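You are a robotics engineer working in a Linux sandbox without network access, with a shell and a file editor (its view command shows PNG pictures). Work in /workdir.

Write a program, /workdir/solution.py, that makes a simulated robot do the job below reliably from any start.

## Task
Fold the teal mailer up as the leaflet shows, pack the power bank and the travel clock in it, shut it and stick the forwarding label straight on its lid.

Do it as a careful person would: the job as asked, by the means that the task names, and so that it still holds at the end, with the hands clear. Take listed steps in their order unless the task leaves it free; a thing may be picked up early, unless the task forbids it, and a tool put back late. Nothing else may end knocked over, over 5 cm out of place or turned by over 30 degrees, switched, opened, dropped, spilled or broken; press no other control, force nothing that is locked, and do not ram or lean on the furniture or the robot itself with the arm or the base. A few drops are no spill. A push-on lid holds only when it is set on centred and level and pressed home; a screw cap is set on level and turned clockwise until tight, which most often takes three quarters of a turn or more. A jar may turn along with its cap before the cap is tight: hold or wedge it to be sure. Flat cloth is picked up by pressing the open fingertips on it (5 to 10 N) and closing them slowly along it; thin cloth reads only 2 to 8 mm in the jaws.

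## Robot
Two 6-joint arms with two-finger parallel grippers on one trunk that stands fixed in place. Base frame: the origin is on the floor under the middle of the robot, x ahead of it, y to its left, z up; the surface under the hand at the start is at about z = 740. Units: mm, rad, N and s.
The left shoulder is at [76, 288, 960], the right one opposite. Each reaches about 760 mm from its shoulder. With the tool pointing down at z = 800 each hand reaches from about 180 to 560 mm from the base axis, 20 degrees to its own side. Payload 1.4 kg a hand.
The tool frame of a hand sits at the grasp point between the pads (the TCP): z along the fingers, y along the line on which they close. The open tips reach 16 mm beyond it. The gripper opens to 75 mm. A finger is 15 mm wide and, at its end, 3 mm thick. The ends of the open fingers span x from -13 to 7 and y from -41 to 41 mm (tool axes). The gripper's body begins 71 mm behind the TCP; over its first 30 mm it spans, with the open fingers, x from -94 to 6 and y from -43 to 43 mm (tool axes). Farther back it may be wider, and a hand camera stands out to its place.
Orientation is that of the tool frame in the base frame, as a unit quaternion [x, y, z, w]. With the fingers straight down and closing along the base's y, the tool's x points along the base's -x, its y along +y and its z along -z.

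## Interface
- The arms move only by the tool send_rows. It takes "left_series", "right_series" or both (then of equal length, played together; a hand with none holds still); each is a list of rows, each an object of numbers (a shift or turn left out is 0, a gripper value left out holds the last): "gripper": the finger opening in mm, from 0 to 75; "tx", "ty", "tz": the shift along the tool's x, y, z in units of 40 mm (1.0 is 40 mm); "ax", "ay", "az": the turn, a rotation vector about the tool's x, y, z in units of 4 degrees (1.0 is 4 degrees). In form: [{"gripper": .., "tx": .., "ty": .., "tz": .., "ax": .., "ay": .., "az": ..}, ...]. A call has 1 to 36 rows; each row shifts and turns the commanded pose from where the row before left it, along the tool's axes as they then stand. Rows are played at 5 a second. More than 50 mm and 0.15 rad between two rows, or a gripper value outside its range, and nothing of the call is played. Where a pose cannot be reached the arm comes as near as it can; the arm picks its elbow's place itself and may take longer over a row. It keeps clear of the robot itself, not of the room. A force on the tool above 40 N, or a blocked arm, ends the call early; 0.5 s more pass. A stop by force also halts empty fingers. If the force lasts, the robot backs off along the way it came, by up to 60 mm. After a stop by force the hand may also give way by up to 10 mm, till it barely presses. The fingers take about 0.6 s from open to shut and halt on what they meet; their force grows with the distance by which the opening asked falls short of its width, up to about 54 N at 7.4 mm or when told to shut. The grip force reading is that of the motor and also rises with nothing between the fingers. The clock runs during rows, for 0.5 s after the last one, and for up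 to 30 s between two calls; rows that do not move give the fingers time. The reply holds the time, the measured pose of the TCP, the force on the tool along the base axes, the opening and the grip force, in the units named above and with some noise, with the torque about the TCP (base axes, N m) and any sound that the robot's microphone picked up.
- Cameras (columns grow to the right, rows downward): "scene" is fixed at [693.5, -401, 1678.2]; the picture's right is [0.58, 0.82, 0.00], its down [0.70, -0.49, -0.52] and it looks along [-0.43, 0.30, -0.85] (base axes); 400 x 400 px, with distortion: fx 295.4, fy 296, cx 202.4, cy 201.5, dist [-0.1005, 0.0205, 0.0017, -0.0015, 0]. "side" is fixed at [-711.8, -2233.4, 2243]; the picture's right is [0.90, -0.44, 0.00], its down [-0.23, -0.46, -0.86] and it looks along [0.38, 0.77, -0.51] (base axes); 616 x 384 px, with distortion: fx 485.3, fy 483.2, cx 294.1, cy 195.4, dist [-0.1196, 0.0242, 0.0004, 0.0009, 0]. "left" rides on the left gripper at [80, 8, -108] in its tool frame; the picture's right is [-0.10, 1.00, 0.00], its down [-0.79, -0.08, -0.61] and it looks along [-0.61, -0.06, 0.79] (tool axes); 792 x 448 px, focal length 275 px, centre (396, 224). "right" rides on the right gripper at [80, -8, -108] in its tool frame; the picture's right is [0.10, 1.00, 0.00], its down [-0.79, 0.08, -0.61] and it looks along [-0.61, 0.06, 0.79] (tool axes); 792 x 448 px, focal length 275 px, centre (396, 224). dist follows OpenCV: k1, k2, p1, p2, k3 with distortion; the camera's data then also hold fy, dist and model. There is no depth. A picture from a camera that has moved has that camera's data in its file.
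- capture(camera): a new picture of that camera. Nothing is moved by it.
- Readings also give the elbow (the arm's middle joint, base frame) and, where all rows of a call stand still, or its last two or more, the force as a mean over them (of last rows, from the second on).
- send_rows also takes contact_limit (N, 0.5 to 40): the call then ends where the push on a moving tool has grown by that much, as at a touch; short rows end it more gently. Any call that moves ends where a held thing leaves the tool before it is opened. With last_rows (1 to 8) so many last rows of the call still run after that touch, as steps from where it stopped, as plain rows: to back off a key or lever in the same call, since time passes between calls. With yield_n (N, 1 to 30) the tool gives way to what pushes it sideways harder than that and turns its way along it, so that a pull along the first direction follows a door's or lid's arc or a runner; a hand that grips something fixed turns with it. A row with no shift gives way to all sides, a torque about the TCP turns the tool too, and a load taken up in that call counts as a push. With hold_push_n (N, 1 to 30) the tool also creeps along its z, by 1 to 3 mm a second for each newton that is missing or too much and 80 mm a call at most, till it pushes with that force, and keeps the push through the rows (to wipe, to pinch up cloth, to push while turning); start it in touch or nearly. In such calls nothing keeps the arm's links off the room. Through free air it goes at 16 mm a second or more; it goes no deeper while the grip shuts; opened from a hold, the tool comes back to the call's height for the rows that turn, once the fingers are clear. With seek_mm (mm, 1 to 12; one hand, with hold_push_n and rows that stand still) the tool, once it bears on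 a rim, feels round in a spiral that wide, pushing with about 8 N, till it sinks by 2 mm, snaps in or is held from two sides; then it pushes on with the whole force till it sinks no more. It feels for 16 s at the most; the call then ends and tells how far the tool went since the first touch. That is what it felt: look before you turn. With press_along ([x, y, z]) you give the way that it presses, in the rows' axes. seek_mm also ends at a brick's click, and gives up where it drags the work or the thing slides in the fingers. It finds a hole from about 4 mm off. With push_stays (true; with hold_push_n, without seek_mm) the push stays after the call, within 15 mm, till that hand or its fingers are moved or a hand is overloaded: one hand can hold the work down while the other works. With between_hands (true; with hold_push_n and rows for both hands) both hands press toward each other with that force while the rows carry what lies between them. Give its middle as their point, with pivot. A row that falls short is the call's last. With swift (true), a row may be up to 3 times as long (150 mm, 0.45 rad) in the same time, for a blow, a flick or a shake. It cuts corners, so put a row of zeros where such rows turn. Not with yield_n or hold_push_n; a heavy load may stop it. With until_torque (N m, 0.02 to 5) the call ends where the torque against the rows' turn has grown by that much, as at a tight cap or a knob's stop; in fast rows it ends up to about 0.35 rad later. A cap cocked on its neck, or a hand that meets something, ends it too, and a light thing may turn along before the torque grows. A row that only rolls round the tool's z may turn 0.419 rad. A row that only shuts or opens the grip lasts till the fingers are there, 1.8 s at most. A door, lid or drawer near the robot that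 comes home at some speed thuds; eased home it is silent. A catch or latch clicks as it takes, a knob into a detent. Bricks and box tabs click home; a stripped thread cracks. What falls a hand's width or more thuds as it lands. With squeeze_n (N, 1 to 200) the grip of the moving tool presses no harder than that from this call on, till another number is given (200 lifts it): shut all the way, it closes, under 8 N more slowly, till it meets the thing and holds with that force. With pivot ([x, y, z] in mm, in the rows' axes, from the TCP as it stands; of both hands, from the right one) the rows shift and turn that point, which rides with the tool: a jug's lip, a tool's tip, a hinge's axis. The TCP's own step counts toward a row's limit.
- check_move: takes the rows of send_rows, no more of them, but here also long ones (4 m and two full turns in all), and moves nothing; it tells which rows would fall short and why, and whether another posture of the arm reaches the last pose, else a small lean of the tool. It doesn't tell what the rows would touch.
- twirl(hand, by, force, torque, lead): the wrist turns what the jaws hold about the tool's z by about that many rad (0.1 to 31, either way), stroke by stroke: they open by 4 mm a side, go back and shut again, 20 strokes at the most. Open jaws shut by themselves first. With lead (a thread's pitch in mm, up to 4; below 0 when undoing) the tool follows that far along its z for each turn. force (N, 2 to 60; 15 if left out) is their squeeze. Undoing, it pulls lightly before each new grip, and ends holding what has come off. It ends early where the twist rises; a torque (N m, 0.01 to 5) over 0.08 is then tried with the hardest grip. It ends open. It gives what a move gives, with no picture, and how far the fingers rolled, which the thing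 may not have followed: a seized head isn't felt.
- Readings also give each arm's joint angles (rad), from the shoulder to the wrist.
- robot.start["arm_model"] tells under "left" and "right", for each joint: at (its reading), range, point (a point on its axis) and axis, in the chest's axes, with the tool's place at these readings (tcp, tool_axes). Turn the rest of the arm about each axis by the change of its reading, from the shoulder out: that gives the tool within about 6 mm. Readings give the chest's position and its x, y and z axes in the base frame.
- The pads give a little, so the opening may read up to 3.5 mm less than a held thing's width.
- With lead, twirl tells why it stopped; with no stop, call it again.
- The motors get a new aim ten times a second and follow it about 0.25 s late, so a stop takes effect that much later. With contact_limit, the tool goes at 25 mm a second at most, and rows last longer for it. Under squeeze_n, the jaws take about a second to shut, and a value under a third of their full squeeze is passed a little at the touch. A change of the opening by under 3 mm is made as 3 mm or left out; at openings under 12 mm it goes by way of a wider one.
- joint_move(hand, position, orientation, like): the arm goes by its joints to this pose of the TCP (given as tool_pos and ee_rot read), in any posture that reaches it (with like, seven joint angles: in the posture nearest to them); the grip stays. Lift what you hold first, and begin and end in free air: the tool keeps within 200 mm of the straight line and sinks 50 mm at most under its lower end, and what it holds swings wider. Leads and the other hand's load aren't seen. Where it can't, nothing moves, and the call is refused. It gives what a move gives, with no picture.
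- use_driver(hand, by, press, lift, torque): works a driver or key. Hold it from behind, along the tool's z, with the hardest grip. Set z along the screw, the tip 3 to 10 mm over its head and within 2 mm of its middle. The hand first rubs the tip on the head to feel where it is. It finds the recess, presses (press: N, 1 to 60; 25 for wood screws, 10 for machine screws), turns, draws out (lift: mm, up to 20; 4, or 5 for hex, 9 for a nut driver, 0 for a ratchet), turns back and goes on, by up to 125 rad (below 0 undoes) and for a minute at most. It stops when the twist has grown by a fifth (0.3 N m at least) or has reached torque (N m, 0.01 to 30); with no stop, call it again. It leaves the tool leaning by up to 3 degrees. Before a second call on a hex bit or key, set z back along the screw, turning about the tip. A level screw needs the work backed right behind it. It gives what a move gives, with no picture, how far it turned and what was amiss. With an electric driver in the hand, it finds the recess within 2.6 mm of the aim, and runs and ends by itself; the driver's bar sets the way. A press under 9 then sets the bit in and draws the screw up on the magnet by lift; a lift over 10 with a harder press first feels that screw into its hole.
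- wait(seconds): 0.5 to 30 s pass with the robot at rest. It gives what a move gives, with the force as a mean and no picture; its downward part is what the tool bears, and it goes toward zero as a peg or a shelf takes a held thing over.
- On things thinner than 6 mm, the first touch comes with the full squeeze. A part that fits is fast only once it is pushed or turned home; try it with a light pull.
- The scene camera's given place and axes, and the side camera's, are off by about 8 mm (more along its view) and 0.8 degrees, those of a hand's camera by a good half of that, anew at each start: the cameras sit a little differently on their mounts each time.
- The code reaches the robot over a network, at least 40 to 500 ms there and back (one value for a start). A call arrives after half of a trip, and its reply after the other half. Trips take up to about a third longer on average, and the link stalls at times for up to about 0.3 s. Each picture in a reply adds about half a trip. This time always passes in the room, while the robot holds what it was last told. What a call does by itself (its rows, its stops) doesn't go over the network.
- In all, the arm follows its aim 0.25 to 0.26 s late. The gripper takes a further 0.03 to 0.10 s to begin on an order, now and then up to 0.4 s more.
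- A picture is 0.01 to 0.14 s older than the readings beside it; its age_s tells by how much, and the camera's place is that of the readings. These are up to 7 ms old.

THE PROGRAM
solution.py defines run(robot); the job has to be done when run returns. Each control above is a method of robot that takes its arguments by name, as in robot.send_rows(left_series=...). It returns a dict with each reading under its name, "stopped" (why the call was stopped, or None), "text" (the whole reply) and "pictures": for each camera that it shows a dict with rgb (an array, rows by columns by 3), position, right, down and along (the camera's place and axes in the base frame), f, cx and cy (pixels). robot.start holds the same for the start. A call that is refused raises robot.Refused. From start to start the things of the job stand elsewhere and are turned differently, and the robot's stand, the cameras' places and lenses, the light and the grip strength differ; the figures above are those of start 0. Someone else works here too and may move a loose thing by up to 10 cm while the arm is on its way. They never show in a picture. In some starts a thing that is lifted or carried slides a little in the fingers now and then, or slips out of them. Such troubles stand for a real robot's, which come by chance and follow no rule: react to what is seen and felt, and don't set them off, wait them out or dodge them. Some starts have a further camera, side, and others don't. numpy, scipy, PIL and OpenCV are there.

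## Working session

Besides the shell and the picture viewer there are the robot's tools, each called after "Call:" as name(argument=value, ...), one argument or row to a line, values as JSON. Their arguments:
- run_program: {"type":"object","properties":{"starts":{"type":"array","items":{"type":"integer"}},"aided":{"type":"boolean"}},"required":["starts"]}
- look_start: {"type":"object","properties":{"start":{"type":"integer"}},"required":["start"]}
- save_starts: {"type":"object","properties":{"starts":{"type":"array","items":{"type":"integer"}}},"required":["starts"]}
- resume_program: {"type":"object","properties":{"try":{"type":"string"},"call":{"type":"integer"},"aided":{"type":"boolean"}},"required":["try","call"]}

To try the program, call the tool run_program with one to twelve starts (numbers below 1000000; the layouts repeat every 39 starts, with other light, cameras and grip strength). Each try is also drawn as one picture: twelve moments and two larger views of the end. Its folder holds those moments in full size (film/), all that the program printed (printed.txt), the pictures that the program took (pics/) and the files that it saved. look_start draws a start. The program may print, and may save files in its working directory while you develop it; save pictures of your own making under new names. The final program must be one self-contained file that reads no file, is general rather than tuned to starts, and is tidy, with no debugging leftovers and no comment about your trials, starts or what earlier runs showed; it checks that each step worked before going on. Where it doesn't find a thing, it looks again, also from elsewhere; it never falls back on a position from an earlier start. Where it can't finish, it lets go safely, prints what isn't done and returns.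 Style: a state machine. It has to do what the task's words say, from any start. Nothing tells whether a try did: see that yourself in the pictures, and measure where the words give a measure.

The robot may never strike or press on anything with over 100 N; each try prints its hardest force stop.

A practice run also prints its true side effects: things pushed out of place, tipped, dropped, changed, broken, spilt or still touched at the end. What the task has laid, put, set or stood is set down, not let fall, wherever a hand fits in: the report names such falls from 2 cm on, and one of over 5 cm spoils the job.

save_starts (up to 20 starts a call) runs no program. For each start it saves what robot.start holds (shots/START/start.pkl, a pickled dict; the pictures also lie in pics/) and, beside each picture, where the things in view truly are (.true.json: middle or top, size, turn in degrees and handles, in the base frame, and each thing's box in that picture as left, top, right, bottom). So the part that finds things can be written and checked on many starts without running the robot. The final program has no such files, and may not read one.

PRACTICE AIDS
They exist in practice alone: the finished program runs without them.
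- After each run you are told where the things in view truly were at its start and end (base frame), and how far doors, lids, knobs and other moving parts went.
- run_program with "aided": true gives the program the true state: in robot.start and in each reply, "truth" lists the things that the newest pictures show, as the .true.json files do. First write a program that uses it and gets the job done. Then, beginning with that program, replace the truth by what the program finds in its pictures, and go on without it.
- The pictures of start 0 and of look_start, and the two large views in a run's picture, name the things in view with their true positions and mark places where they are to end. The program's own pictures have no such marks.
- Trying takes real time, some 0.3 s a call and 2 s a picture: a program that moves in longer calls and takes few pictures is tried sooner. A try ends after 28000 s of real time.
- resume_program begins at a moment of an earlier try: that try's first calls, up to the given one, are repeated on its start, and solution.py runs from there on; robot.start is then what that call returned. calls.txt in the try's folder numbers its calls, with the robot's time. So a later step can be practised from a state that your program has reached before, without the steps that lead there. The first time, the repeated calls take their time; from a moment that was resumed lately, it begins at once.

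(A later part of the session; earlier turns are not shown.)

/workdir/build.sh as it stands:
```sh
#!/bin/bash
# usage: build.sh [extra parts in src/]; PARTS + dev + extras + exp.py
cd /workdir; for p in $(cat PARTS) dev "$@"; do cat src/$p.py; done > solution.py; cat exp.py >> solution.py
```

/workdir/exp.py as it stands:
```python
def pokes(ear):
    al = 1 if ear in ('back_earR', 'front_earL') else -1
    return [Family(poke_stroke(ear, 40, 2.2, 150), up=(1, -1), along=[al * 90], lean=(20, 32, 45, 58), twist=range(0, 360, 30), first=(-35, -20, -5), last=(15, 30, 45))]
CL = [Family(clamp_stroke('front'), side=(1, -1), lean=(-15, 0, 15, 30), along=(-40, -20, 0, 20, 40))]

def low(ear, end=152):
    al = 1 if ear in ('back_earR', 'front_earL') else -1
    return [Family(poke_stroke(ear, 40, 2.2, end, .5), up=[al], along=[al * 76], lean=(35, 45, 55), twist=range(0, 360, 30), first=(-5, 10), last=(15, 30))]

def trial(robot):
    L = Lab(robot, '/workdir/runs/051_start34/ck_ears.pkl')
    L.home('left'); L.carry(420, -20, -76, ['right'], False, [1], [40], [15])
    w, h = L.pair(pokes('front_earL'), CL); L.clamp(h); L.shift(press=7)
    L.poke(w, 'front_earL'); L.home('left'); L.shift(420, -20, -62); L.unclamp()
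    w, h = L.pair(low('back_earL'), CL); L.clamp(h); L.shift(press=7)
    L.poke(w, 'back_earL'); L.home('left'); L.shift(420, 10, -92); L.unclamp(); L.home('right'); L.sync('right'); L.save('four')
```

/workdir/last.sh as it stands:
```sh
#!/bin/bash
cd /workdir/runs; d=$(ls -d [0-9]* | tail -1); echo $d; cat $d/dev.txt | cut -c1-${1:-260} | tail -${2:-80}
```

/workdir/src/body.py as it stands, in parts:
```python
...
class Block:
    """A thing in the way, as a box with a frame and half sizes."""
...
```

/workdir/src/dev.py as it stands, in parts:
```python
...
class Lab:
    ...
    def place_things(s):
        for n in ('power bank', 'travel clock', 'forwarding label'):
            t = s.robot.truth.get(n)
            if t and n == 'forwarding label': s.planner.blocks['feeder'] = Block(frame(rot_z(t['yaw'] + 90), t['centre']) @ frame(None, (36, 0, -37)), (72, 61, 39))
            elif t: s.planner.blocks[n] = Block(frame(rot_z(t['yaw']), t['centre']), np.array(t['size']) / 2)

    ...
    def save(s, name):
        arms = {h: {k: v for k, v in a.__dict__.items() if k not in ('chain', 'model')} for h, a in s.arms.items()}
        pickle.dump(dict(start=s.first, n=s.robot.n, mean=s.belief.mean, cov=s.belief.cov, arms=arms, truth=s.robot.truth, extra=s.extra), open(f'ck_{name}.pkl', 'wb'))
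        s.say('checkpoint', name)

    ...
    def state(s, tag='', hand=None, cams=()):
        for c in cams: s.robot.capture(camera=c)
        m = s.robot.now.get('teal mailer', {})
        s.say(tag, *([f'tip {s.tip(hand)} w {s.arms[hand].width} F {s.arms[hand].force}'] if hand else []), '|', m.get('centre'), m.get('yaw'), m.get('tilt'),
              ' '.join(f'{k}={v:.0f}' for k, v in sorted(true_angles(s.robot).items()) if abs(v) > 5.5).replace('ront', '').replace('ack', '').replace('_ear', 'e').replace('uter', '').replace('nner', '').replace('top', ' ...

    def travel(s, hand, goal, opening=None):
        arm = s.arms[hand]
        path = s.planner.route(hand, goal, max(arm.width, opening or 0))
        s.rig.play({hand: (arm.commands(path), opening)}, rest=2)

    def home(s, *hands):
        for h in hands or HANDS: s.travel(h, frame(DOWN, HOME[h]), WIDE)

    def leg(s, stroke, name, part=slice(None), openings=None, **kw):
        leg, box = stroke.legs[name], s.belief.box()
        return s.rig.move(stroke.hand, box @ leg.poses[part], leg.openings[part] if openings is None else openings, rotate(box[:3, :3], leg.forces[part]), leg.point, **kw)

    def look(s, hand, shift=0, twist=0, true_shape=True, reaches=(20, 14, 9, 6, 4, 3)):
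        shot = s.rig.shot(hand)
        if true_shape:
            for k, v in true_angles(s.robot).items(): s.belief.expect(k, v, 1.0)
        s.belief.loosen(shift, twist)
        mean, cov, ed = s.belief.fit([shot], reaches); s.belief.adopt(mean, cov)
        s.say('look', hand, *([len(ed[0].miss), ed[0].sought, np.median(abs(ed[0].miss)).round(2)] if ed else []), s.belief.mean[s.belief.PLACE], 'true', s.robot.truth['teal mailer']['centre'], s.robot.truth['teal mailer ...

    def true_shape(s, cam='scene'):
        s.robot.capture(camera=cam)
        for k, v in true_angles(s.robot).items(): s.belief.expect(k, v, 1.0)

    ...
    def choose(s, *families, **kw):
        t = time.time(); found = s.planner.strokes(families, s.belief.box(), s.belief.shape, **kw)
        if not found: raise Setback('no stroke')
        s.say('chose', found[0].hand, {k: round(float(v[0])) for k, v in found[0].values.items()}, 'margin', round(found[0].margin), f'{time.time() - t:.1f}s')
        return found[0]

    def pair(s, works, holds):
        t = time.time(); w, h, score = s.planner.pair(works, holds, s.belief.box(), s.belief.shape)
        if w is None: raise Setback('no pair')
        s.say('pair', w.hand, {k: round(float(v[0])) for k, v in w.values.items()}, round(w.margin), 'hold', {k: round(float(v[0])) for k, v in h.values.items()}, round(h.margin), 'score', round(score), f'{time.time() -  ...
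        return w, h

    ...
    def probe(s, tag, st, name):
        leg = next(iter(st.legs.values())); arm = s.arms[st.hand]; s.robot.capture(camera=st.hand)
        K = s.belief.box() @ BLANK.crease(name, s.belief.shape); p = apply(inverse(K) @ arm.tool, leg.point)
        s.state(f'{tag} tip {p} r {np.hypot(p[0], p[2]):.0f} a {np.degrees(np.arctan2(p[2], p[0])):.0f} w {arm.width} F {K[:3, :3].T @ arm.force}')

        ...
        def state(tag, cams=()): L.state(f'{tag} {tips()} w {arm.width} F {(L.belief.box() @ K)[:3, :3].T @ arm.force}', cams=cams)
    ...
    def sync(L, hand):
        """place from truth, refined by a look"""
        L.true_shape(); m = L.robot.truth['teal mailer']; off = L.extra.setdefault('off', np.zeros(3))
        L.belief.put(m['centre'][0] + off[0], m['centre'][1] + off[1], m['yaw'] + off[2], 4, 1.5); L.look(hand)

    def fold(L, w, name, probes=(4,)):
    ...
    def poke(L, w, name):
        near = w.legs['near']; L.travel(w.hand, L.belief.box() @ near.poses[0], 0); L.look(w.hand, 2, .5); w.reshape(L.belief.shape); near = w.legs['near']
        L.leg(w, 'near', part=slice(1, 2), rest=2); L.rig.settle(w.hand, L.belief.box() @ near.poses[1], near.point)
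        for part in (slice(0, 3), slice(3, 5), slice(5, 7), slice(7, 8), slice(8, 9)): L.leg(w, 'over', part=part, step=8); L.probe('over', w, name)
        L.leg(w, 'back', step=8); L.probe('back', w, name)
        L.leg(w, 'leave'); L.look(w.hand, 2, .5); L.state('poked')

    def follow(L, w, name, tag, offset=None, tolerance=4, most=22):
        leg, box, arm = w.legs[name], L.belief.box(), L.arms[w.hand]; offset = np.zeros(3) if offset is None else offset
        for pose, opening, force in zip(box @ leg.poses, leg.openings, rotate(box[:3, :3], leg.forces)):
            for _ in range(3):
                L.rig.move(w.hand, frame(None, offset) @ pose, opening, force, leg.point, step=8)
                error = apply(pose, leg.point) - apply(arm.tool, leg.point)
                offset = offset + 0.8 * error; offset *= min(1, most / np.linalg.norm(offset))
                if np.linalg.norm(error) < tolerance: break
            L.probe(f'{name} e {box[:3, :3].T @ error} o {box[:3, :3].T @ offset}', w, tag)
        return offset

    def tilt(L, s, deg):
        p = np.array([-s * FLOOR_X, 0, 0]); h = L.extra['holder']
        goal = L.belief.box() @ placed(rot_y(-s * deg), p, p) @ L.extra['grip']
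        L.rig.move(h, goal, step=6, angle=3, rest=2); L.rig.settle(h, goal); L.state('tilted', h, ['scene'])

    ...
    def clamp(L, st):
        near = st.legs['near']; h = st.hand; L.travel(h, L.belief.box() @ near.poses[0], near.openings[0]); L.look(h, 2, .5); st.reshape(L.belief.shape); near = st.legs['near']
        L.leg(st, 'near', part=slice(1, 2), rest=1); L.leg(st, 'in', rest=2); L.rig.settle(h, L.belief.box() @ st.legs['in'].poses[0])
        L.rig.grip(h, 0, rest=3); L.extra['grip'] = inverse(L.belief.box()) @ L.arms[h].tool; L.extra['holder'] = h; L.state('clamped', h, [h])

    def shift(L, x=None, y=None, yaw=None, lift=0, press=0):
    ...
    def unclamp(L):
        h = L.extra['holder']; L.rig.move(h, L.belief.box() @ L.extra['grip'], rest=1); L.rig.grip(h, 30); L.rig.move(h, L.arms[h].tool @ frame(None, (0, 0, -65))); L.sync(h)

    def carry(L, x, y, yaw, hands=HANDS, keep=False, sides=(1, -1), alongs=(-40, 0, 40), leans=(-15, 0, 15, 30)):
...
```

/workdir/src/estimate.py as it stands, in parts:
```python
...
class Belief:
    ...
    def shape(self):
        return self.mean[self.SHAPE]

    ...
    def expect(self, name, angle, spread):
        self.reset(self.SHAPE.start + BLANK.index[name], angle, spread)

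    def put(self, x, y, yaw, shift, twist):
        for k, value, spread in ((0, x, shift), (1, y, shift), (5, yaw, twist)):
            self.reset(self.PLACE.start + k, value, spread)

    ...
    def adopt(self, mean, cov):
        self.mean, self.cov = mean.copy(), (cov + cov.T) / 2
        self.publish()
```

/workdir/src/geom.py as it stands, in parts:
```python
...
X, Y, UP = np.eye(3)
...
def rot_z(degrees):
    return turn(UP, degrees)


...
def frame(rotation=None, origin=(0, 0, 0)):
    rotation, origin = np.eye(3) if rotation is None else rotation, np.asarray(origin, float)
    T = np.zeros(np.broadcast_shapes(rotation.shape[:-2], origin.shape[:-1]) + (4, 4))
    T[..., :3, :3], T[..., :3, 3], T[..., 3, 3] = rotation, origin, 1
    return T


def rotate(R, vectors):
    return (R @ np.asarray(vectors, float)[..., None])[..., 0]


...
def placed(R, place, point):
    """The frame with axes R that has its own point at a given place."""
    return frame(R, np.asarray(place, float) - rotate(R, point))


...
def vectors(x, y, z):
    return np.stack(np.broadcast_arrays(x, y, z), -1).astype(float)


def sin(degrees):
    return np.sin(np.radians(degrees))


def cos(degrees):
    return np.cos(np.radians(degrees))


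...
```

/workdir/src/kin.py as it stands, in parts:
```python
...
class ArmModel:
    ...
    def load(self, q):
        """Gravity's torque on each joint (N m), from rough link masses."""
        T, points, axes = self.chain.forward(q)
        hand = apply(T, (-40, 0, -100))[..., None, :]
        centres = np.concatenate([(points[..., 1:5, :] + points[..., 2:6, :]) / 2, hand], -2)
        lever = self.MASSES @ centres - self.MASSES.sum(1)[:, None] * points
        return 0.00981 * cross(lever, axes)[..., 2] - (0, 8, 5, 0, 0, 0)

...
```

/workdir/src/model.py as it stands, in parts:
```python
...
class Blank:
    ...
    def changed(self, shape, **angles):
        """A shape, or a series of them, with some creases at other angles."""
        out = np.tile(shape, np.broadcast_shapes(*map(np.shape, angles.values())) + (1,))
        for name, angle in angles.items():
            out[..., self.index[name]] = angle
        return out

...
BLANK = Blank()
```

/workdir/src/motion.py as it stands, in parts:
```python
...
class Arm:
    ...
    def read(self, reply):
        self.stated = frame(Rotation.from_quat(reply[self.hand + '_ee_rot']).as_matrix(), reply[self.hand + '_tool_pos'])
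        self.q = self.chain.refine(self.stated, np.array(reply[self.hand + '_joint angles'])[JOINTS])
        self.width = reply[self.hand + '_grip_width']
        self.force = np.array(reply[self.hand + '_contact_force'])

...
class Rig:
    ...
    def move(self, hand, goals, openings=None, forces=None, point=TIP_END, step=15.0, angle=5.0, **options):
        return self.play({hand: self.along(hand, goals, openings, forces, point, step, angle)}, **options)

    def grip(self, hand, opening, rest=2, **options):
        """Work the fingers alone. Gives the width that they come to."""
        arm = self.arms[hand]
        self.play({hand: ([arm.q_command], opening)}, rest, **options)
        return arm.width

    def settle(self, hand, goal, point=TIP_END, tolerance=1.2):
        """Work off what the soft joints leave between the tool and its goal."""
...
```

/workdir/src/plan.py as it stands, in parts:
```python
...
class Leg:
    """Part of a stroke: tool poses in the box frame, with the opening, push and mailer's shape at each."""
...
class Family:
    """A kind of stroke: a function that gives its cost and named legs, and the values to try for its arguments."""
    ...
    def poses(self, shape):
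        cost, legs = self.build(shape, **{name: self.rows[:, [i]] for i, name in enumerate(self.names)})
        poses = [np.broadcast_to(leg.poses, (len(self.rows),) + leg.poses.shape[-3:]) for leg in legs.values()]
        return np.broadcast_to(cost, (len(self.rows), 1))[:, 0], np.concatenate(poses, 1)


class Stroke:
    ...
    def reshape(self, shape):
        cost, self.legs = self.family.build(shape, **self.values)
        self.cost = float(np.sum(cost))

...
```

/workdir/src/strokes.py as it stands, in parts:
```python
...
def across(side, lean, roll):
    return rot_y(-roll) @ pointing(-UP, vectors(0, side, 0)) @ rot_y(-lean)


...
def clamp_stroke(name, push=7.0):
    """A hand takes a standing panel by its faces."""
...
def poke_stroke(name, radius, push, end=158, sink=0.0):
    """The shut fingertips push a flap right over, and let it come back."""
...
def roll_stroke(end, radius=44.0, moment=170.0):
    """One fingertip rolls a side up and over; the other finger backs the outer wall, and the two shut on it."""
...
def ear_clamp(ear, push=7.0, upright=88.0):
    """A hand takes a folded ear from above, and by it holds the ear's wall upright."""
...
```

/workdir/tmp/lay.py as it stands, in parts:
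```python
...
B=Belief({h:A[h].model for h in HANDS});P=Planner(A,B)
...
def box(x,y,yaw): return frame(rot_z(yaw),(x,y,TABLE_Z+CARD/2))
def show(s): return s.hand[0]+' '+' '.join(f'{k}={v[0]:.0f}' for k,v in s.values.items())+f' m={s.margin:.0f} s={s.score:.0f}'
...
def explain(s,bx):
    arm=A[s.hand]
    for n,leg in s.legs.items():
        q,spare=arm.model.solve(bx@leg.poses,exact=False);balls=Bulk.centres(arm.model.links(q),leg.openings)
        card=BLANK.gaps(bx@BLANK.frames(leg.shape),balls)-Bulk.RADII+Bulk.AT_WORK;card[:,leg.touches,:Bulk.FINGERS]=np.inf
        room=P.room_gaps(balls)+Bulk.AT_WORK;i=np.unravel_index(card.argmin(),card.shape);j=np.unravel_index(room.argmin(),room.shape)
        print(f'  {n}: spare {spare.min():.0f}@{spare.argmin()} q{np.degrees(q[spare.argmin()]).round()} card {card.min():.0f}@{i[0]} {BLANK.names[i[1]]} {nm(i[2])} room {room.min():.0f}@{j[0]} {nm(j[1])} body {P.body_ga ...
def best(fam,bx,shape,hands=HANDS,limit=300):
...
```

```bash
cd /workdir/tmp && cat > t1.py <<'EOF'
from maps import *
ck=pickle.load(open('/workdir/runs/051_start34/ck_ears.pkl','rb'));B.adopt(ck['mean'],ck['cov'])
t=ck['truth']['forwarding label'];P.blocks['feeder']=Block(frame(rot_z(t['yaw'] + 90), t['centre']) @ frame(None, (36, 0, -37)), (72, 61, 39))
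sh=BLANK.changed(B.shape,front_earL=85)
cl=Family(clamp_stroke('front'), side=(1, -1), lean=(-15, 0, 15, 30), along=(-40,-20, 0,20, 40))
fam=Family(poke_stroke('back_earL',40,2.2,152,.5), up=[-1], along=[-76], lean=(35,45,55), twist=range(0,360,30), first=(-5,10), last=(15,30))
for p in [(420,-20,-62),(420,-40,-70),(400,-40,-62)]:
    t=time.time();w,h,sc=P.pair([fam],[cl],box(*p),sh)
    print(p,w and show(w),h and show(h),sc,round(time.time()-t,1))
    s=best(fam,box(*p),sh,['left']);print('   ',show(s));explain(s,box(*p))
EOF
python3 t1.py
```

```text
(420, -20, -62) l up=-1 along=-76 lean=35 twist=240 first=10 last=30 m=16 s=11 r side=-1 lean=0 along=40 m=22 s=14 10.199675244948233 1.8
    l up=-1 along=-76 lean=35 twist=240 first=10 last=30 m=16 s=11
  near: spare 35@0 q[  6.  26. 140. -20.  44. -78.] card 18@1 wingL palm room 16@1 cam body 131
  over: spare 30@3 q[ 24.  26. 145. -37.  62. -56.] card 19@8 front_earL palm room 19@0 cam body 103
  back: spare 31@3 q[ 28.  26. 144. -36.  68. -50.] card 22@1 front_earL fin room 39@0 tip body 103
  leave: spare 23@1 q[ 23.  10. 152. -27.  64. -55.] card 41@0 front_earL fin room 44@0 tip body 102
(420, -40, -70) l up=-1 along=-76 lean=35 twist=240 first=10 last=30 m=13 s=11 r side=-1 lean=0 along=40 m=22 s=14 10.144514428424118 1.7
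    l up=-1 along=-76 lean=35 twist=240 first=10 last=30 m=13 s=11
  near: spare 32@0 q[  7.  32. 127.  -7.  40. -86.] card 19@1 wingL palm room 13@1 cam body 168
  over: spare 36@0 q[ 14.  37. 128. -19.  44. -78.] card 19@8 front_earL palm room 18@0 cam body 124
  back: spare 38@3 q[ 27.  29. 137. -29.  62. -57.] card 23@1 front_earL fin room 38@0 tip body 124
  leave: spare 31@1 q[ 21.  15. 144. -21.  57. -63.] card 41@0 outerL tip room 44@0 tip body 124
(400, -40, -62) l up=-1 along=-76 lean=35 twist=240 first=10 last=30 m=16 s=11 r side=-1 lean=0 along=40 m=22 s=14 10.317643818323825 1.4
    l up=-1 along=-76 lean=35 twist=240 first=10 last=30 m=16 s=11
  near: spare 30@0 q[ 11.  24. 145. -27.  47. -73.] card 18@1 wingL palm room 16@1 cam body 111
  over: spare 27@3 q[ 29.  26. 148. -41.  66. -52.] card 19@8 front_earL palm room 19@0 cam body 88
  back: spare 29@3 q[ 34.  25. 146. -39.  72. -46.] card 22@1 front_earL fin room 39@0 tip body 90
  leave: spare 20@1 q[ 29.   9. 155. -30.  69. -50.] card 41@0 front_earL fin room 44@0 tip body 90
```

```bash
cd /workdir && python3 - <<'EOF'
s=open('src/dev.py').read()
s=s.replace("L.leg(w, 'leave'); L.look(w.hand, 2, .5); L.state('poked')","L.leg(w, 'leave'); L.belief.expect(name, 84, 3); L.look(w.hand, 2, .5); L.state('poked')")
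s=s.replace("for part in (slice(0, 3), slice(3, 5), slice(5, 7), slice(7, 8), slice(8, 9)): L.leg(w, 'over', part=part, step=8); L.probe('over', w, name)\n        L.leg(w, 'back', step=8); L.probe('back', w, name)","L.leg(w, 'over', step=8, rest=1); L.probe('over', w, name)\n        L.leg(w, 'back', step=8)")
s=s.replace("L.leg(st, 'near', part=slice(1, 2), rest=1); L.leg(st, 'in', rest=2); L.rig.settle(h, L.belief.box() @ st.legs['in'].poses[0])","L.leg(st, 'near', part=slice(1, 2), rest=1); L.leg(st, 'in', rest=2); L.rig.settle(h, L.belief.box() @ st.legs['in'].poses[-1])")
open('src/dev.py','w').write(s)
s=open('exp.py').read()
s+='''    roll(L)

def roll(L):
    sh = L.belief.shape.copy(); L.belief.expect('back', 86, 1)
    w, h = L.pair([Family(roll_stroke('R'), side=(1, -1), lean=(10, 20, 30), along=(-15, 0, 15), first=[35])], [Family(ear_clamp('back_earL'), lean=(30, 40, 50), depth=(15, 22, 28))])
    L.belief.expect('back', sh[2], 1); h.reshape(L.belief.shape); L.clamp(h)
    L.extra['grip'] = h.legs['press'].poses[0]; L.shift(press=0); L.belief.expect('back', 88, 1); L.belief.expect('back_earL', 90, 1)
    L.tilt(1, 8)
    near = w.legs['near']; L.travel(w.hand, L.belief.box() @ near.poses[0], 4); L.leg(w, 'near', part=slice(1, 2), rest=1)
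    L.rig.move(w.hand, L.belief.box() @ near.poses[1] @ frame(None, (0, 0, 30)), step=6, rest=2)
    L.shift(press=7); L.leg(w, 'up', part=slice(0, 5), step=8); L.probe('up', w, 'outerR'); L.look(w.hand, 3, 1); L.extra['roll'] = w.values; L.save('up')
    L.leg(w, 'up', part=slice(5, 8), step=8); L.probe('up', w, 'outerR')
    offset = L.follow(w, 'over', 'outerR')
    L.follow(w, 'shut', 'outerR', offset * .5, 8)
    L.rig.grip(w.hand, 0, squeeze_n=25, rest=4); L.probe('shut', w, 'outerR')
    L.rig.grip(w.hand, 40, squeeze_n=200); L.probe('open', w, 'outerR'); L.leg(w, 'leave'); L.look(w.hand, 2, .5); L.state('rolled'); L.home('right'); L.save('roll1')
    L.unclamp(); L.state('free'); L.home('left'); L.sync('left'); L.state('free'); L.save('free')
'''
open('exp.py','w').write(s)
EOF
./build.sh && python3 dry.py 34 2>&1 | tail -5
```

```text
    w, h = L.pair(low('back_earL'), CL); L.clamp(h); L.shift(press=7)
  File "/workdir/solution.py", line 1372, in pair
    if w is None: raise Setback('no pair')
<run_path>.Setback: no pair
dry done, clock 58
```

```bash
cd /workdir && python3 - <<'EOF'
s=open('src/dev.py').read()
s=s.replace("        L.belief.put(m['centre'][0] + off[0]","        if L.robot.now: L.belief.put(m['centre'][0] + off[0]").replace("m['yaw'] + off[2], 4, 1.5); L.look(hand)","m['yaw'] + off[2], 4, 1.5)\n        L.look(hand)")
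open('src/dev.py','w').write(s)
EOF
./build.sh && python3 dry.py 34 2>&1 | tail -5
```

```text
  File "/workdir/solution.py", line 858, in along
  File "/workdir/solution.py", line 784, in joint_path
    raise Setback(f'the {self.hand} arm cannot reach that far')
<run_path>.Setback: the right arm cannot reach that far
dry done, clock 103
```

```bash
cd /workdir && grep -v look tmp/dry/dev.txt | cut -c1-200 | tail -22
```

```text
313 poked | None None None 
316 shifted tip [ 16.2 -61.1  39.8] w 2 F [0.1 0.5 0.1] | None None None 
321 pair left {'up': -1, 'along': -76, 'lean': 35, 'twist': 240, 'first': 10, 'last': 30} 16 hold {'side': -1, 'lean': 0, 'along': 40} 22 score 10 1.9s
330 clamped tip [ 40.9 -61.   37.4] w 2 F [0.1 0.5 0.1] | None None None 
333 shifted tip [ 40.7 -63.4  36.8] w 2 F [0.1 0.5 0.1] | None None None 
338 over tip [-22.9 -64.5  12.5] r 26 a 151 w 2 F [-0.2  0.5 -0.9] | None None None 
341 poked | None None None 
Traceback (most recent call last):
  File "/workdir/solution.py", line 1485, in run
    try: trial(robot)
  File "/workdir/solution.py", line 1502, in trial
    L.poke(w, 'back_earL'); L.home('left'); L.shift(420, 10, -92); L.unclamp(); L.home('right'); L.sync('right'); L.save('four')
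  File "/workdir/solution.py", line 1465, in shift
    L.rig.move(h, goal, step=12, angle=4, rest=2)
  File "/workdir/solution.py", line 861, in move
    return self.play({hand: self.along(hand, goals, openings, forces, point, step, angle)}, **options)
  File "/workdir/solution.py", line 858, in along
    return arm.commands(arm.joint_path(np.concatenate(pieces)), forces, point), openings
  File "/workdir/solution.py", line 784, in joint_path
    raise Setback(f'the {self.hand} arm cannot reach that far')
<run_path>.Setback: the right arm cannot reach that far
```

```bash
cd /workdir && sed -i "s/L.home('left'); L.shift(420, 10, -92); L.unclamp(); L.home('right'); L.sync('right'); L.save('four')/L.home('left'); L.unclamp(); L.carry(420, 10, -92, ['right']); L.home('right'); L.sync('right'); L.save('four')/" exp.py && ./build.sh && python3 dry.py 34 2>&1 | tail -5
```

```text
293 pair left {'up': 1, 'along': 90, 'lean': 58, 'twist': 90, 'first': -35, 'last': 15} 15 hold {'side': 1, 'lean': 30, 'along': 20} 38 score 10 1.6s
321 pair left {'up': -1, 'along': -76, 'lean': 35, 'twist': 240, 'first': 10, 'last': 30} 16 hold {'side': -1, 'lean': 0, 'along': 40} 22 score 10 1.6s
369 pair right {'side': -1, 'lean': 20, 'along': -15, 'first': 35} 9 hold {'lean': 50, 'depth': 28} 13 score 7 0.3s
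dry done, clock 210
```

Call:
resume_program(
  try="051_start34",
  call=278,
  aided=true,
)

```text
start 34: the program ran to its end; ended at 815 s after 174 calls; force stops 0; side effects: none; picture: runs/052_start34/film.png
truly, at the start (base frame, mm): teal mailer middle [417.0, -26.0, 741.0], turned -120.0 degrees; power bank middle [588.0, -297.0, 748.0], turned -177.0 degrees; teal mailer inside top [420.0, -28.0, 743.0], turned -120.0 degrees; travel clock middle [507.0, -442.0, 749.0], turned -10.0 degrees; forwarding label middle [557.0, 295.0, 815.0], turned -127.0 degrees; teal mailer right inner wall middle [323.0, -190.0, 741.0], turned to 0.0 degrees (shut 90.0, open 0.0); teal mailer right wall top middle [340.0, -161.0, 741.0], turned to -0.0 degrees (shut 90.0, open 0.0); teal mailer right outer wall middle [357.0, -130.0, 741.0], turned to -0.0 degrees (shut 90.0, open 0.0); teal mailer right front ear middle [287.0, -78.0, 741.0], turned to -0.0 degrees (shut 90.0, open 0.0); teal mailer front wall middle [341.0, 17.0, 741.0], turned to 0.0 degrees (shut 90.0, open 0.0); teal mailer right back ear middle [437.0, -165.0, 741.0], turned to -0.0 degrees (shut 90.0, open 0.0); teal mailer left front ear middle [396.0, 112.0, 741.0], turned to -0.0 degrees (shut 90.0, open 0.0); teal mailer left outer wall middle [477.0, 78.0, 741.0], turned to -0.0 degrees (shut 90.0, open 0.0); teal mailer back wall middle [493.0, -70.0, 741.0], turned to -0.0 degrees (shut 90.0, open 0.0); teal mailer right lid wing middle [519.0, -200.0, 741.0], turned to 0.0 degrees (shut 90.0, open 0.0); teal mailer left wall top middle [494.0, 108.0, 741.0], turned to -0.0 degrees (shut 90.0, open 0.0)
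truly, at the end (base frame, mm): teal mailer middle [426.0, 8.0, 741.0], turned -92.0 degrees; power bank middle [588.0, -297.0, 748.0], turned -177.0 degrees; teal mailer inside top [430.0, 8.0, 743.0], turned -92.0 degrees; travel clock middle [507.0, -442.0, 749.0], turned -10.0 degrees; forwarding label middle [557.0, 295.0, 815.0], turned -127.0 degrees; teal mailer right inner wall middle [422.0, -139.0, 783.0], turned to 1.3 degrees (shut 90.0, open 0.0); teal mailer left inner wall middle [433.0, 197.0, 743.0], turned to -0.1 degrees (shut 90.0, open 0.0); teal mailer left front ear middle [392.0, 95.0, 776.0], turned to 88.1 degrees (shut 90.0, open 0.0); teal mailer left wall top middle [432.0, 163.0, 742.0], turned to -0.1 degrees (shut 90.0, open 0.0); teal mailer right wall top middle [421.0, -143.0, 749.0], turned to 91.9 degrees (shut 90.0, open 0.0); teal mailer right front ear middle [387.0, -74.0, 776.0], turned to 93.2 degrees (shut 90.0, open 0.0); teal mailer left outer wall middle [431.0, 128.0, 742.0], turned to 0.7 degrees (shut 90.0, open 0.0); teal mailer right outer wall middle [422.0, -112.0, 744.0], turned to 3.7 degrees (shut 90.0, open 0.0); teal mailer left lid wing middle [510.0, 105.0, 857.0], turned to 0.4 degrees (shut 90.0, open 0.0); teal mailer right lid wing middle [503.0, -95.0, 858.0], turned to 0.9 degrees (shut 90.0, open 0.0); teal mailer left back ear middle [468.0, 97.0, 776.0], turned to 77.2 degrees (shut 90.0, open 0.0)
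truly, parts that move: teal mailer right inner wall turns from 90 (shut) to 0 (open) degrees: 0 at the start, 0 to 10.2 on the way, 1.3 at the end; teal mailer right wall top turns from 90 (shut) to 0 (open) degrees: -0 at the start, -0 to 155.7 on the way, 91.9 at the end; teal mailer right outer wall turns from 90 (shut) to 0 (open) degrees: -0 at the start, -3.8 to 37.4 on the way, 3.7 at the end; teal mailer right front ear turns from 90 (shut) to 0 (open) degrees: -0 at the start, -0 to 103 on the way, 93.2 at the end; teal mailer front wall turns from 90 (shut) to 0 (open) degrees: 0 at the start, 0 to 84.1 on the way, 80.1 at the end; teal mailer right back ear turns from 90 (shut) to 0 (open) degrees: -0 at the start, -15.6 to 126.4 on the way, 67.1 at the end; teal mailer left front ear turns from 90 (shut) to 0 (open) degrees: -0 at the start, -3 to 162.7 on the way, 88.1 at the end; teal mailer left outer wall turns from 90 (shut) to 0 (open) degrees: -0 at the start, -0 to 8.8 on the way, 0.7 at the end
```

```bash
cd /workdir && ./last.sh 230 | grep -v look
```

```text
052_start34
279 carry right {'side': array([1.]), 'lean': array([15.]), 'along': array([40.])} 13.75
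288 clamped tip [ 37.2 -61.   36.1] w 2.6 F [ 0.5 -0.1 -0.5] | [422.0, 40.0, 742.0] -96.0 0 b=70 beR=67 f=82 feR=93
293 shifted tip [ 36.2 -60.4  36.5] w 2.6 F [-4.1 -0.7  0.3] | [426.0, -22.0, 741.0] -75.0 0 b=70 beR=67 f=83 feR=93
298 pair left {'up': 1, 'along': 90, 'lean': 58, 'twist': 90, 'first': -35, 'last': 15} 15 hold {'side': 1, 'lean': 30, 'along': 20} 38 score 10 1.3s
306 clamped tip [ 16.1 -60.7  38.6] w 2.6 F [-0.3  0.6 -1. ] | [426.0, -22.0, 742.0] -76.0 0 b=70 beR=67 f=82 feR=93
309 shifted tip [ 15.6 -61.2  37.7] w 2.6 F [-3.8 -1.6  9.5] | [425.0, -22.0, 741.0] -76.0 0 b=70 beR=67 f=82 feR=93
317 over tip [-32.8  88.9  20.6] r 39 a 148 w 0.0 F [1.9 2.3 0.6] | [426.0, -22.0, 742.0] -76.0 0 b=70 beR=67 f=82 feL=163 feR=93
320 poked | [426.0, -22.0, 741.0] -76.0 0 b=70 beR=67 f=82 feL=88 feR=93
326 shifted tip [ 16.2 -59.4  38.3] w 2.6 F [4.9 0.6 0.5] | [426.0, -21.0, 741.0] -61.0 0 b=70 beR=67 f=82 feL=88 feR=93
331 pair left {'up': -1, 'along': -76, 'lean': 35, 'twist': 240, 'first': 10, 'last': 30} 15 hold {'side': 1, 'lean': 30, 'along': 20} 19 score 10 1.7s
340 clamped tip [ 17.4 -61.5  37.9] w 2.6 F [ 0.6 -0.2  0.6] | [425.0, -22.0, 742.0] -62.0 0 b=69 beR=67 f=83 feL=88 feR=93
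343 shifted tip [ 16.5 -61.7  37.5] w 2.6 F [ 0.5 -1.4  6.3] | [425.0, -22.0, 741.0] -62.0 0 b=69 beR=67 f=83 feL=88 feR=93
351 over tip [-28.2 -69.5  21.2] r 35 a 143 w 0.0 F [ 3.8 -0.6  3.6] | [426.0, -29.0, 741.0] -64.0 0 b=66 beL=144 f=84 feL=88 feR=93
354 poked | [426.0, -29.0, 741.0] -64.0 0 b=66 beL=77 beR=67 f=84 feL=88 feR=93
360 carry right {'side': array([1.]), 'lean': array([15.]), 'along': array([-40.])} 13.75
369 clamped tip [-45.5 -58.9  38.1] w 2.6 F [-0.5  1.5 -0.4] | [426.0, -28.0, 742.0] -64.0 0 b=66 beL=77 beR=67 f=82 feL=88 feR=93
374 shifted tip [-45.6 -58.5  37.1] w 2.6 F [4.9 5.3 1. ] | [427.0, 10.0, 741.0] -91.0 0 b=67 beL=77 beR=67 f=83 feL=88 feR=93
382 checkpoint four
382 pair right {'side': -1, 'lean': 20, 'along': -15, 'first': 35} 9 hold {'lean': 50, 'depth': 15} 12 score 8 0.4s
391 clamped tip [-92.8  31.2  35.7] w 2.1 F [ 0.9  0.7 -0.1] | [428.0, 10.0, 742.0] -91.0 0 b=67 beL=76 beR=67 f=80 feL=88 feR=93
396 shifted tip [-77.2  22.9  28.5] w 2.1 F [-7.3  0.6 14.8] | [423.0, 5.0, 744.0] -94.0 1 b=82 beL=92 beR=67 f=81 feL=98 feR=93
401 tilted tip [-86.6  23.9  30. ] w 2.1 F [-0.7  0.6  8.4] | [427.0, 8.0, 756.0] -92.0 9 b=82 beL=90 beR=67 f=81 feL=95 feR=93 oL=9
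407 shifted tip [-82.3  23.1  28.5] w 2.1 F [-1.5  1.1 16.1] | [428.0, 7.0, 745.0] -92.0 2 b=82 beL=90 f=81 feL=95 oR=7
409 up tip [ 63.5 -14.6  84.7] r 106 a 53 w 65.1 F [ 1.6  0.7 -2.3] | [427.0, 7.0, 746.0] -92.0 3 b=82 beL=91 beR=67 feL=97 feR=93 oR=14 tR=38
410 checkpoint up
412 up tip [  6.6 -14.9  81.4] r 82 a 85 w 65.1 F [ 4.  -3.5  1.3] | [426.0, 6.0, 746.0] -93.0 2 b=82 beL=91 beR=67 feL=97 feR=93 iR=10 oR=27 tR=97
415 over e [0.6 1.  3. ] o [-9.3 -0.1 10. ] tip [-18.6 -16.   75.2] r 77 a 104 w 54.2 F [ 3.9  0.1 -1.3] | [427.0, 7.0, 743.0] -92.0 1 b=81 beL=90 beR=93 feL=95 feR=94 iR=8 oR=36 tR=111
419 over e [ 2.5 -0.1 -4. ] o [-2.8  0.6 -0.3] tip [-22.9 -14.9  72. ] r 76 a 108 w 54.1 F [ 1.  -0.1 12.5] | [427.0, 8.0, 743.0] -92.0 1 b=81 beL=90 beR=93 f=81 feL=95 feR=94 iR=7 oR=37 tR=111
423 over e [-6.8  0.  15.8] o [-11.9   0.6   7.3] tip [-13.7 -15.   45.9] r 48 a 107 w 54.2 F [ 5.7 -3.   1.8] | [427.0, 8.0, 743.0] -92.0 1 b=81 beL=89 beR=94 f=81 feL=95 feR=94 iR=8 oR=16 tR=131
426 over e [0.5 3.7 1.2] o [-11.7   5.6  12.2] tip [-19.8 -18.7  52.9] r 56 a 110 w 50.4 F [ 2.8 -0.9 -1.1] | [427.0, 8.0, 743.0] -92.0 1 b=81 beL=90 beR=94 f=81 feL=95 feR=94 iR=6 oR=19 tR=127
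430 over e [1.3 1.3 5. ] o [-8.7 10.1 12.1] tip [-18.6 -16.3  38.6] r 43 a 116 w 46.6 F [ 2.  -1.1 -1.9] | [428.0, 8.0, 743.0] -92.0 1 b=81 beL=90 beR=94 f=81 feL=95 feR=94 iR=7 oR=11 tR=140
433 over e [ 2.  -1.4 -0.9] o [-4.5  8.6  7.8] tip [-16.2 -13.6  35.2] r 39 a 115 w 40.5 F [-4.   3.   0.6] | [428.0, 8.0, 743.0] -92.0 1 b=81 beL=89 beR=96 f=81 feL=95 feR=96 iR=7 oR=9 tR=143
435 shut e [ 2.3 -1.8 -2.3] o [-0.4  2.9  2.1] tip [-11.9 -13.2  27.8] r 30 a 113 w 31.5 F [-4.1  4.   0.9] | [428.0, 8.0, 743.0] -92.0 1 b=81 beL=89 beR=99 f=81 feL=95 feR=99 iR=7 oR=6 tR=150
437 shut e [ 3.3 -2.3 -1.7] o [2.2 1.  0.7] tip [ -6.7 -12.7  21.5] r 23 a 107 w 18.4 F [-4.7  3.2  0.1] | [428.0, 8.0, 743.0] -92.0 1 b=81 beL=89 beR=103 f=81 feL=95 feR=103 iR=7 oR=6 tR=156
439 shut tip [ -2.5 -11.3  24.3] r 24 a 96 w 2.6 F [-0.8  1.9  1.5] | [428.0, 8.0, 744.0] -92.0 1 b=81 beL=90 beR=94 f=81 feL=96 feR=94 iR=8 tR=155
441 open tip [-10.2  -7.3  25.7] r 28 a 112 w 39.4 F [-2.2  2.5 -0.5] | [427.0, 8.0, 743.0] -92.0 1 b=81 beL=90 beR=72 f=81 feL=96 feR=93 tR=134
443 rolled | [427.0, 8.0, 743.0] -92.0 1 b=81 beL=90 beR=67 f=81 feL=96 feR=93
444 checkpoint roll1
449 free | [426.0, 8.0, 741.0] -92.0 0 b=78 beL=77 f=80 feL=88 feR=93
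452 free | [426.0, 8.0, 741.0] -92.0 0 beL=77 feL=88 feR=93 tR=92
452 checkpoint free
```

```bash
cd /workdir
cat >> src/strokes.py <<'EOF'


def nudge_stroke(end, radius=125.0, upright=95.0):
    """The shut fingertips push the back wall upright, from behind a wing."""
    point, s = np.array([0, 0, 12.0]), 1 if end == 'R' else -1

    def build(shape, lean, slope, twist):
        crease, start = BLANK.crease('back', shape), shape[BLANK.index['back']]

        def leg(angles, gap, back=0.0):
            angles = np.asarray(angles, float)
            place = vectors(radius * cos(angles) + gap * sin(angles), -s * 108, radius * sin(angles) - gap * cos(angles))
            poses = crease @ placed(across(-s, lean, slope - 90) @ rot_z(twist), place, point)
            return Leg(poses @ frame(None, -np.reshape(back, (-1, 1)) * UP), 0.0, BLANK.changed(shape, back=angles),
                       point, ('wing' + end,))
        return 0.05 * np.abs(slope - 50), {
            'near': leg([start, start], 20, [50, 0]), 'push': leg(np.linspace(start, upright, 4), 6),
            'leave': leg([76, 76], 20, [0, 50])}
    return build
EOF
python3 - <<'EOF'
s=open('src/dev.py').read()
s=s.replace("L.leg(w, 'over', step=8, rest=1); L.probe('over', w, name)\n","L.leg(w, 'over', part=slice(0, 7), step=8); L.follow(w, 'over', name, part=slice(7, 9))\n")
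s=s.replace("def follow(L, w, name, tag, offset=None, tolerance=4, most=22):","def follow(L, w, name, tag, offset=None, tolerance=4, most=22, part=slice(None)):")
s=s.replace("for pose, opening, force in zip(box @ leg.poses, leg.openings, rotate(box[:3, :3], leg.forces)):","for pose, opening, force in list(zip(box @ leg.poses, leg.openings, rotate(box[:3, :3], leg.forces)))[part]:")
s=s.replace('''    def tilt(L, s, deg):''','''    def nudge(L, w):
        near = w.legs['near']; L.travel(w.hand, L.belief.box() @ near.poses[0], 0); L.leg(w, 'near', part=slice(1, 2)); L.leg(w, 'push', step=8, rest=2); L.state('pushed', cams=['scene'])
        L.leg(w, 'leave', step=6); L.belief.expect('back', 78, 2); L.true_shape(); L.state('nudged')

    def tilt(L, s, deg):''')
open('src/dev.py','w').write(s)
s=open('exp.py').read()
a=s.index("def trial")
s=s[:a]+'''def trial(robot):
    L = Lab(robot, '/workdir/runs/052_start34/ck_four.pkl')
    L.carry(420, 20, -115, ['left'], False, [-1], [-40], [15])
    w, h = L.pair(low('back_earR', 160), CL); L.clamp(h); L.shift(press=7)
    L.poke(w, 'back_earR'); L.home('right'); L.shift(420, 30, -96); L.unclamp(); L.save('ears')
    roll(L)

def roll(L):
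    sh = L.belief.shape.copy(); L.belief.expect('back', 78, 1)
    w, h = L.pair([Family(roll_stroke('R'), side=(1, -1), lean=(10, 20, 30), along=(-15, 0, 15), first=[35])], CL)
    L.belief.expect('back', sh[2], 1); L.clamp(h); L.shift(press=5)
    L.nudge(L.choose(Family(nudge_stroke('R'), lean=(20, 35, 50), slope=(35, 50, 65), twist=range(0, 360, 30)), hands=['right']))
    L.tilt(1, 8)
    near = w.legs['near']; L.travel(w.hand, L.belief.box() @ near.poses[0], 4); L.leg(w, 'near', part=slice(1, 2), rest=1)
    L.rig.move(w.hand, L.belief.box() @ near.poses[1] @ frame(None, (0, 0, 30)), step=6, rest=2)
    L.shift(press=7); L.leg(w, 'up', part=slice(0, 5), step=8); L.probe('up', w, 'outerR'); L.look(w.hand, 3, 1); L.extra['roll'] = w.values; L.save('up')
    L.leg(w, 'up', part=slice(5, 8), step=8); L.probe('up', w, 'outerR')
    offset = L.follow(w, 'over', 'outerR')
    L.follow(w, 'shut', 'outerR', offset * .5, 8)
    L.rig.grip(w.hand, 0, squeeze_n=25, rest=4); L.probe('shut', w, 'outerR')
    L.rig.grip(w.hand, 40, squeeze_n=200); L.probe('open', w, 'outerR'); L.leg(w, 'leave'); L.look(w.hand, 2, .5); L.state('rolled'); L.home('right'); L.save('roll1')
    L.unclamp(); L.state('free'); L.home('left'); L.sync('left'); L.state('free'); L.save('free')
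'''
open('exp.py','w').write(s)
EOF
./build.sh && python3 dry.py 34 2>&1 | tail -5
```

```text
  File "/workdir/solution.py", line 1530, in roll
  File "/workdir/solution.py", line 1385, in choose
    if not found: raise Setback('no stroke')
<run_path>.Setback: no stroke
dry done, clock 69
```

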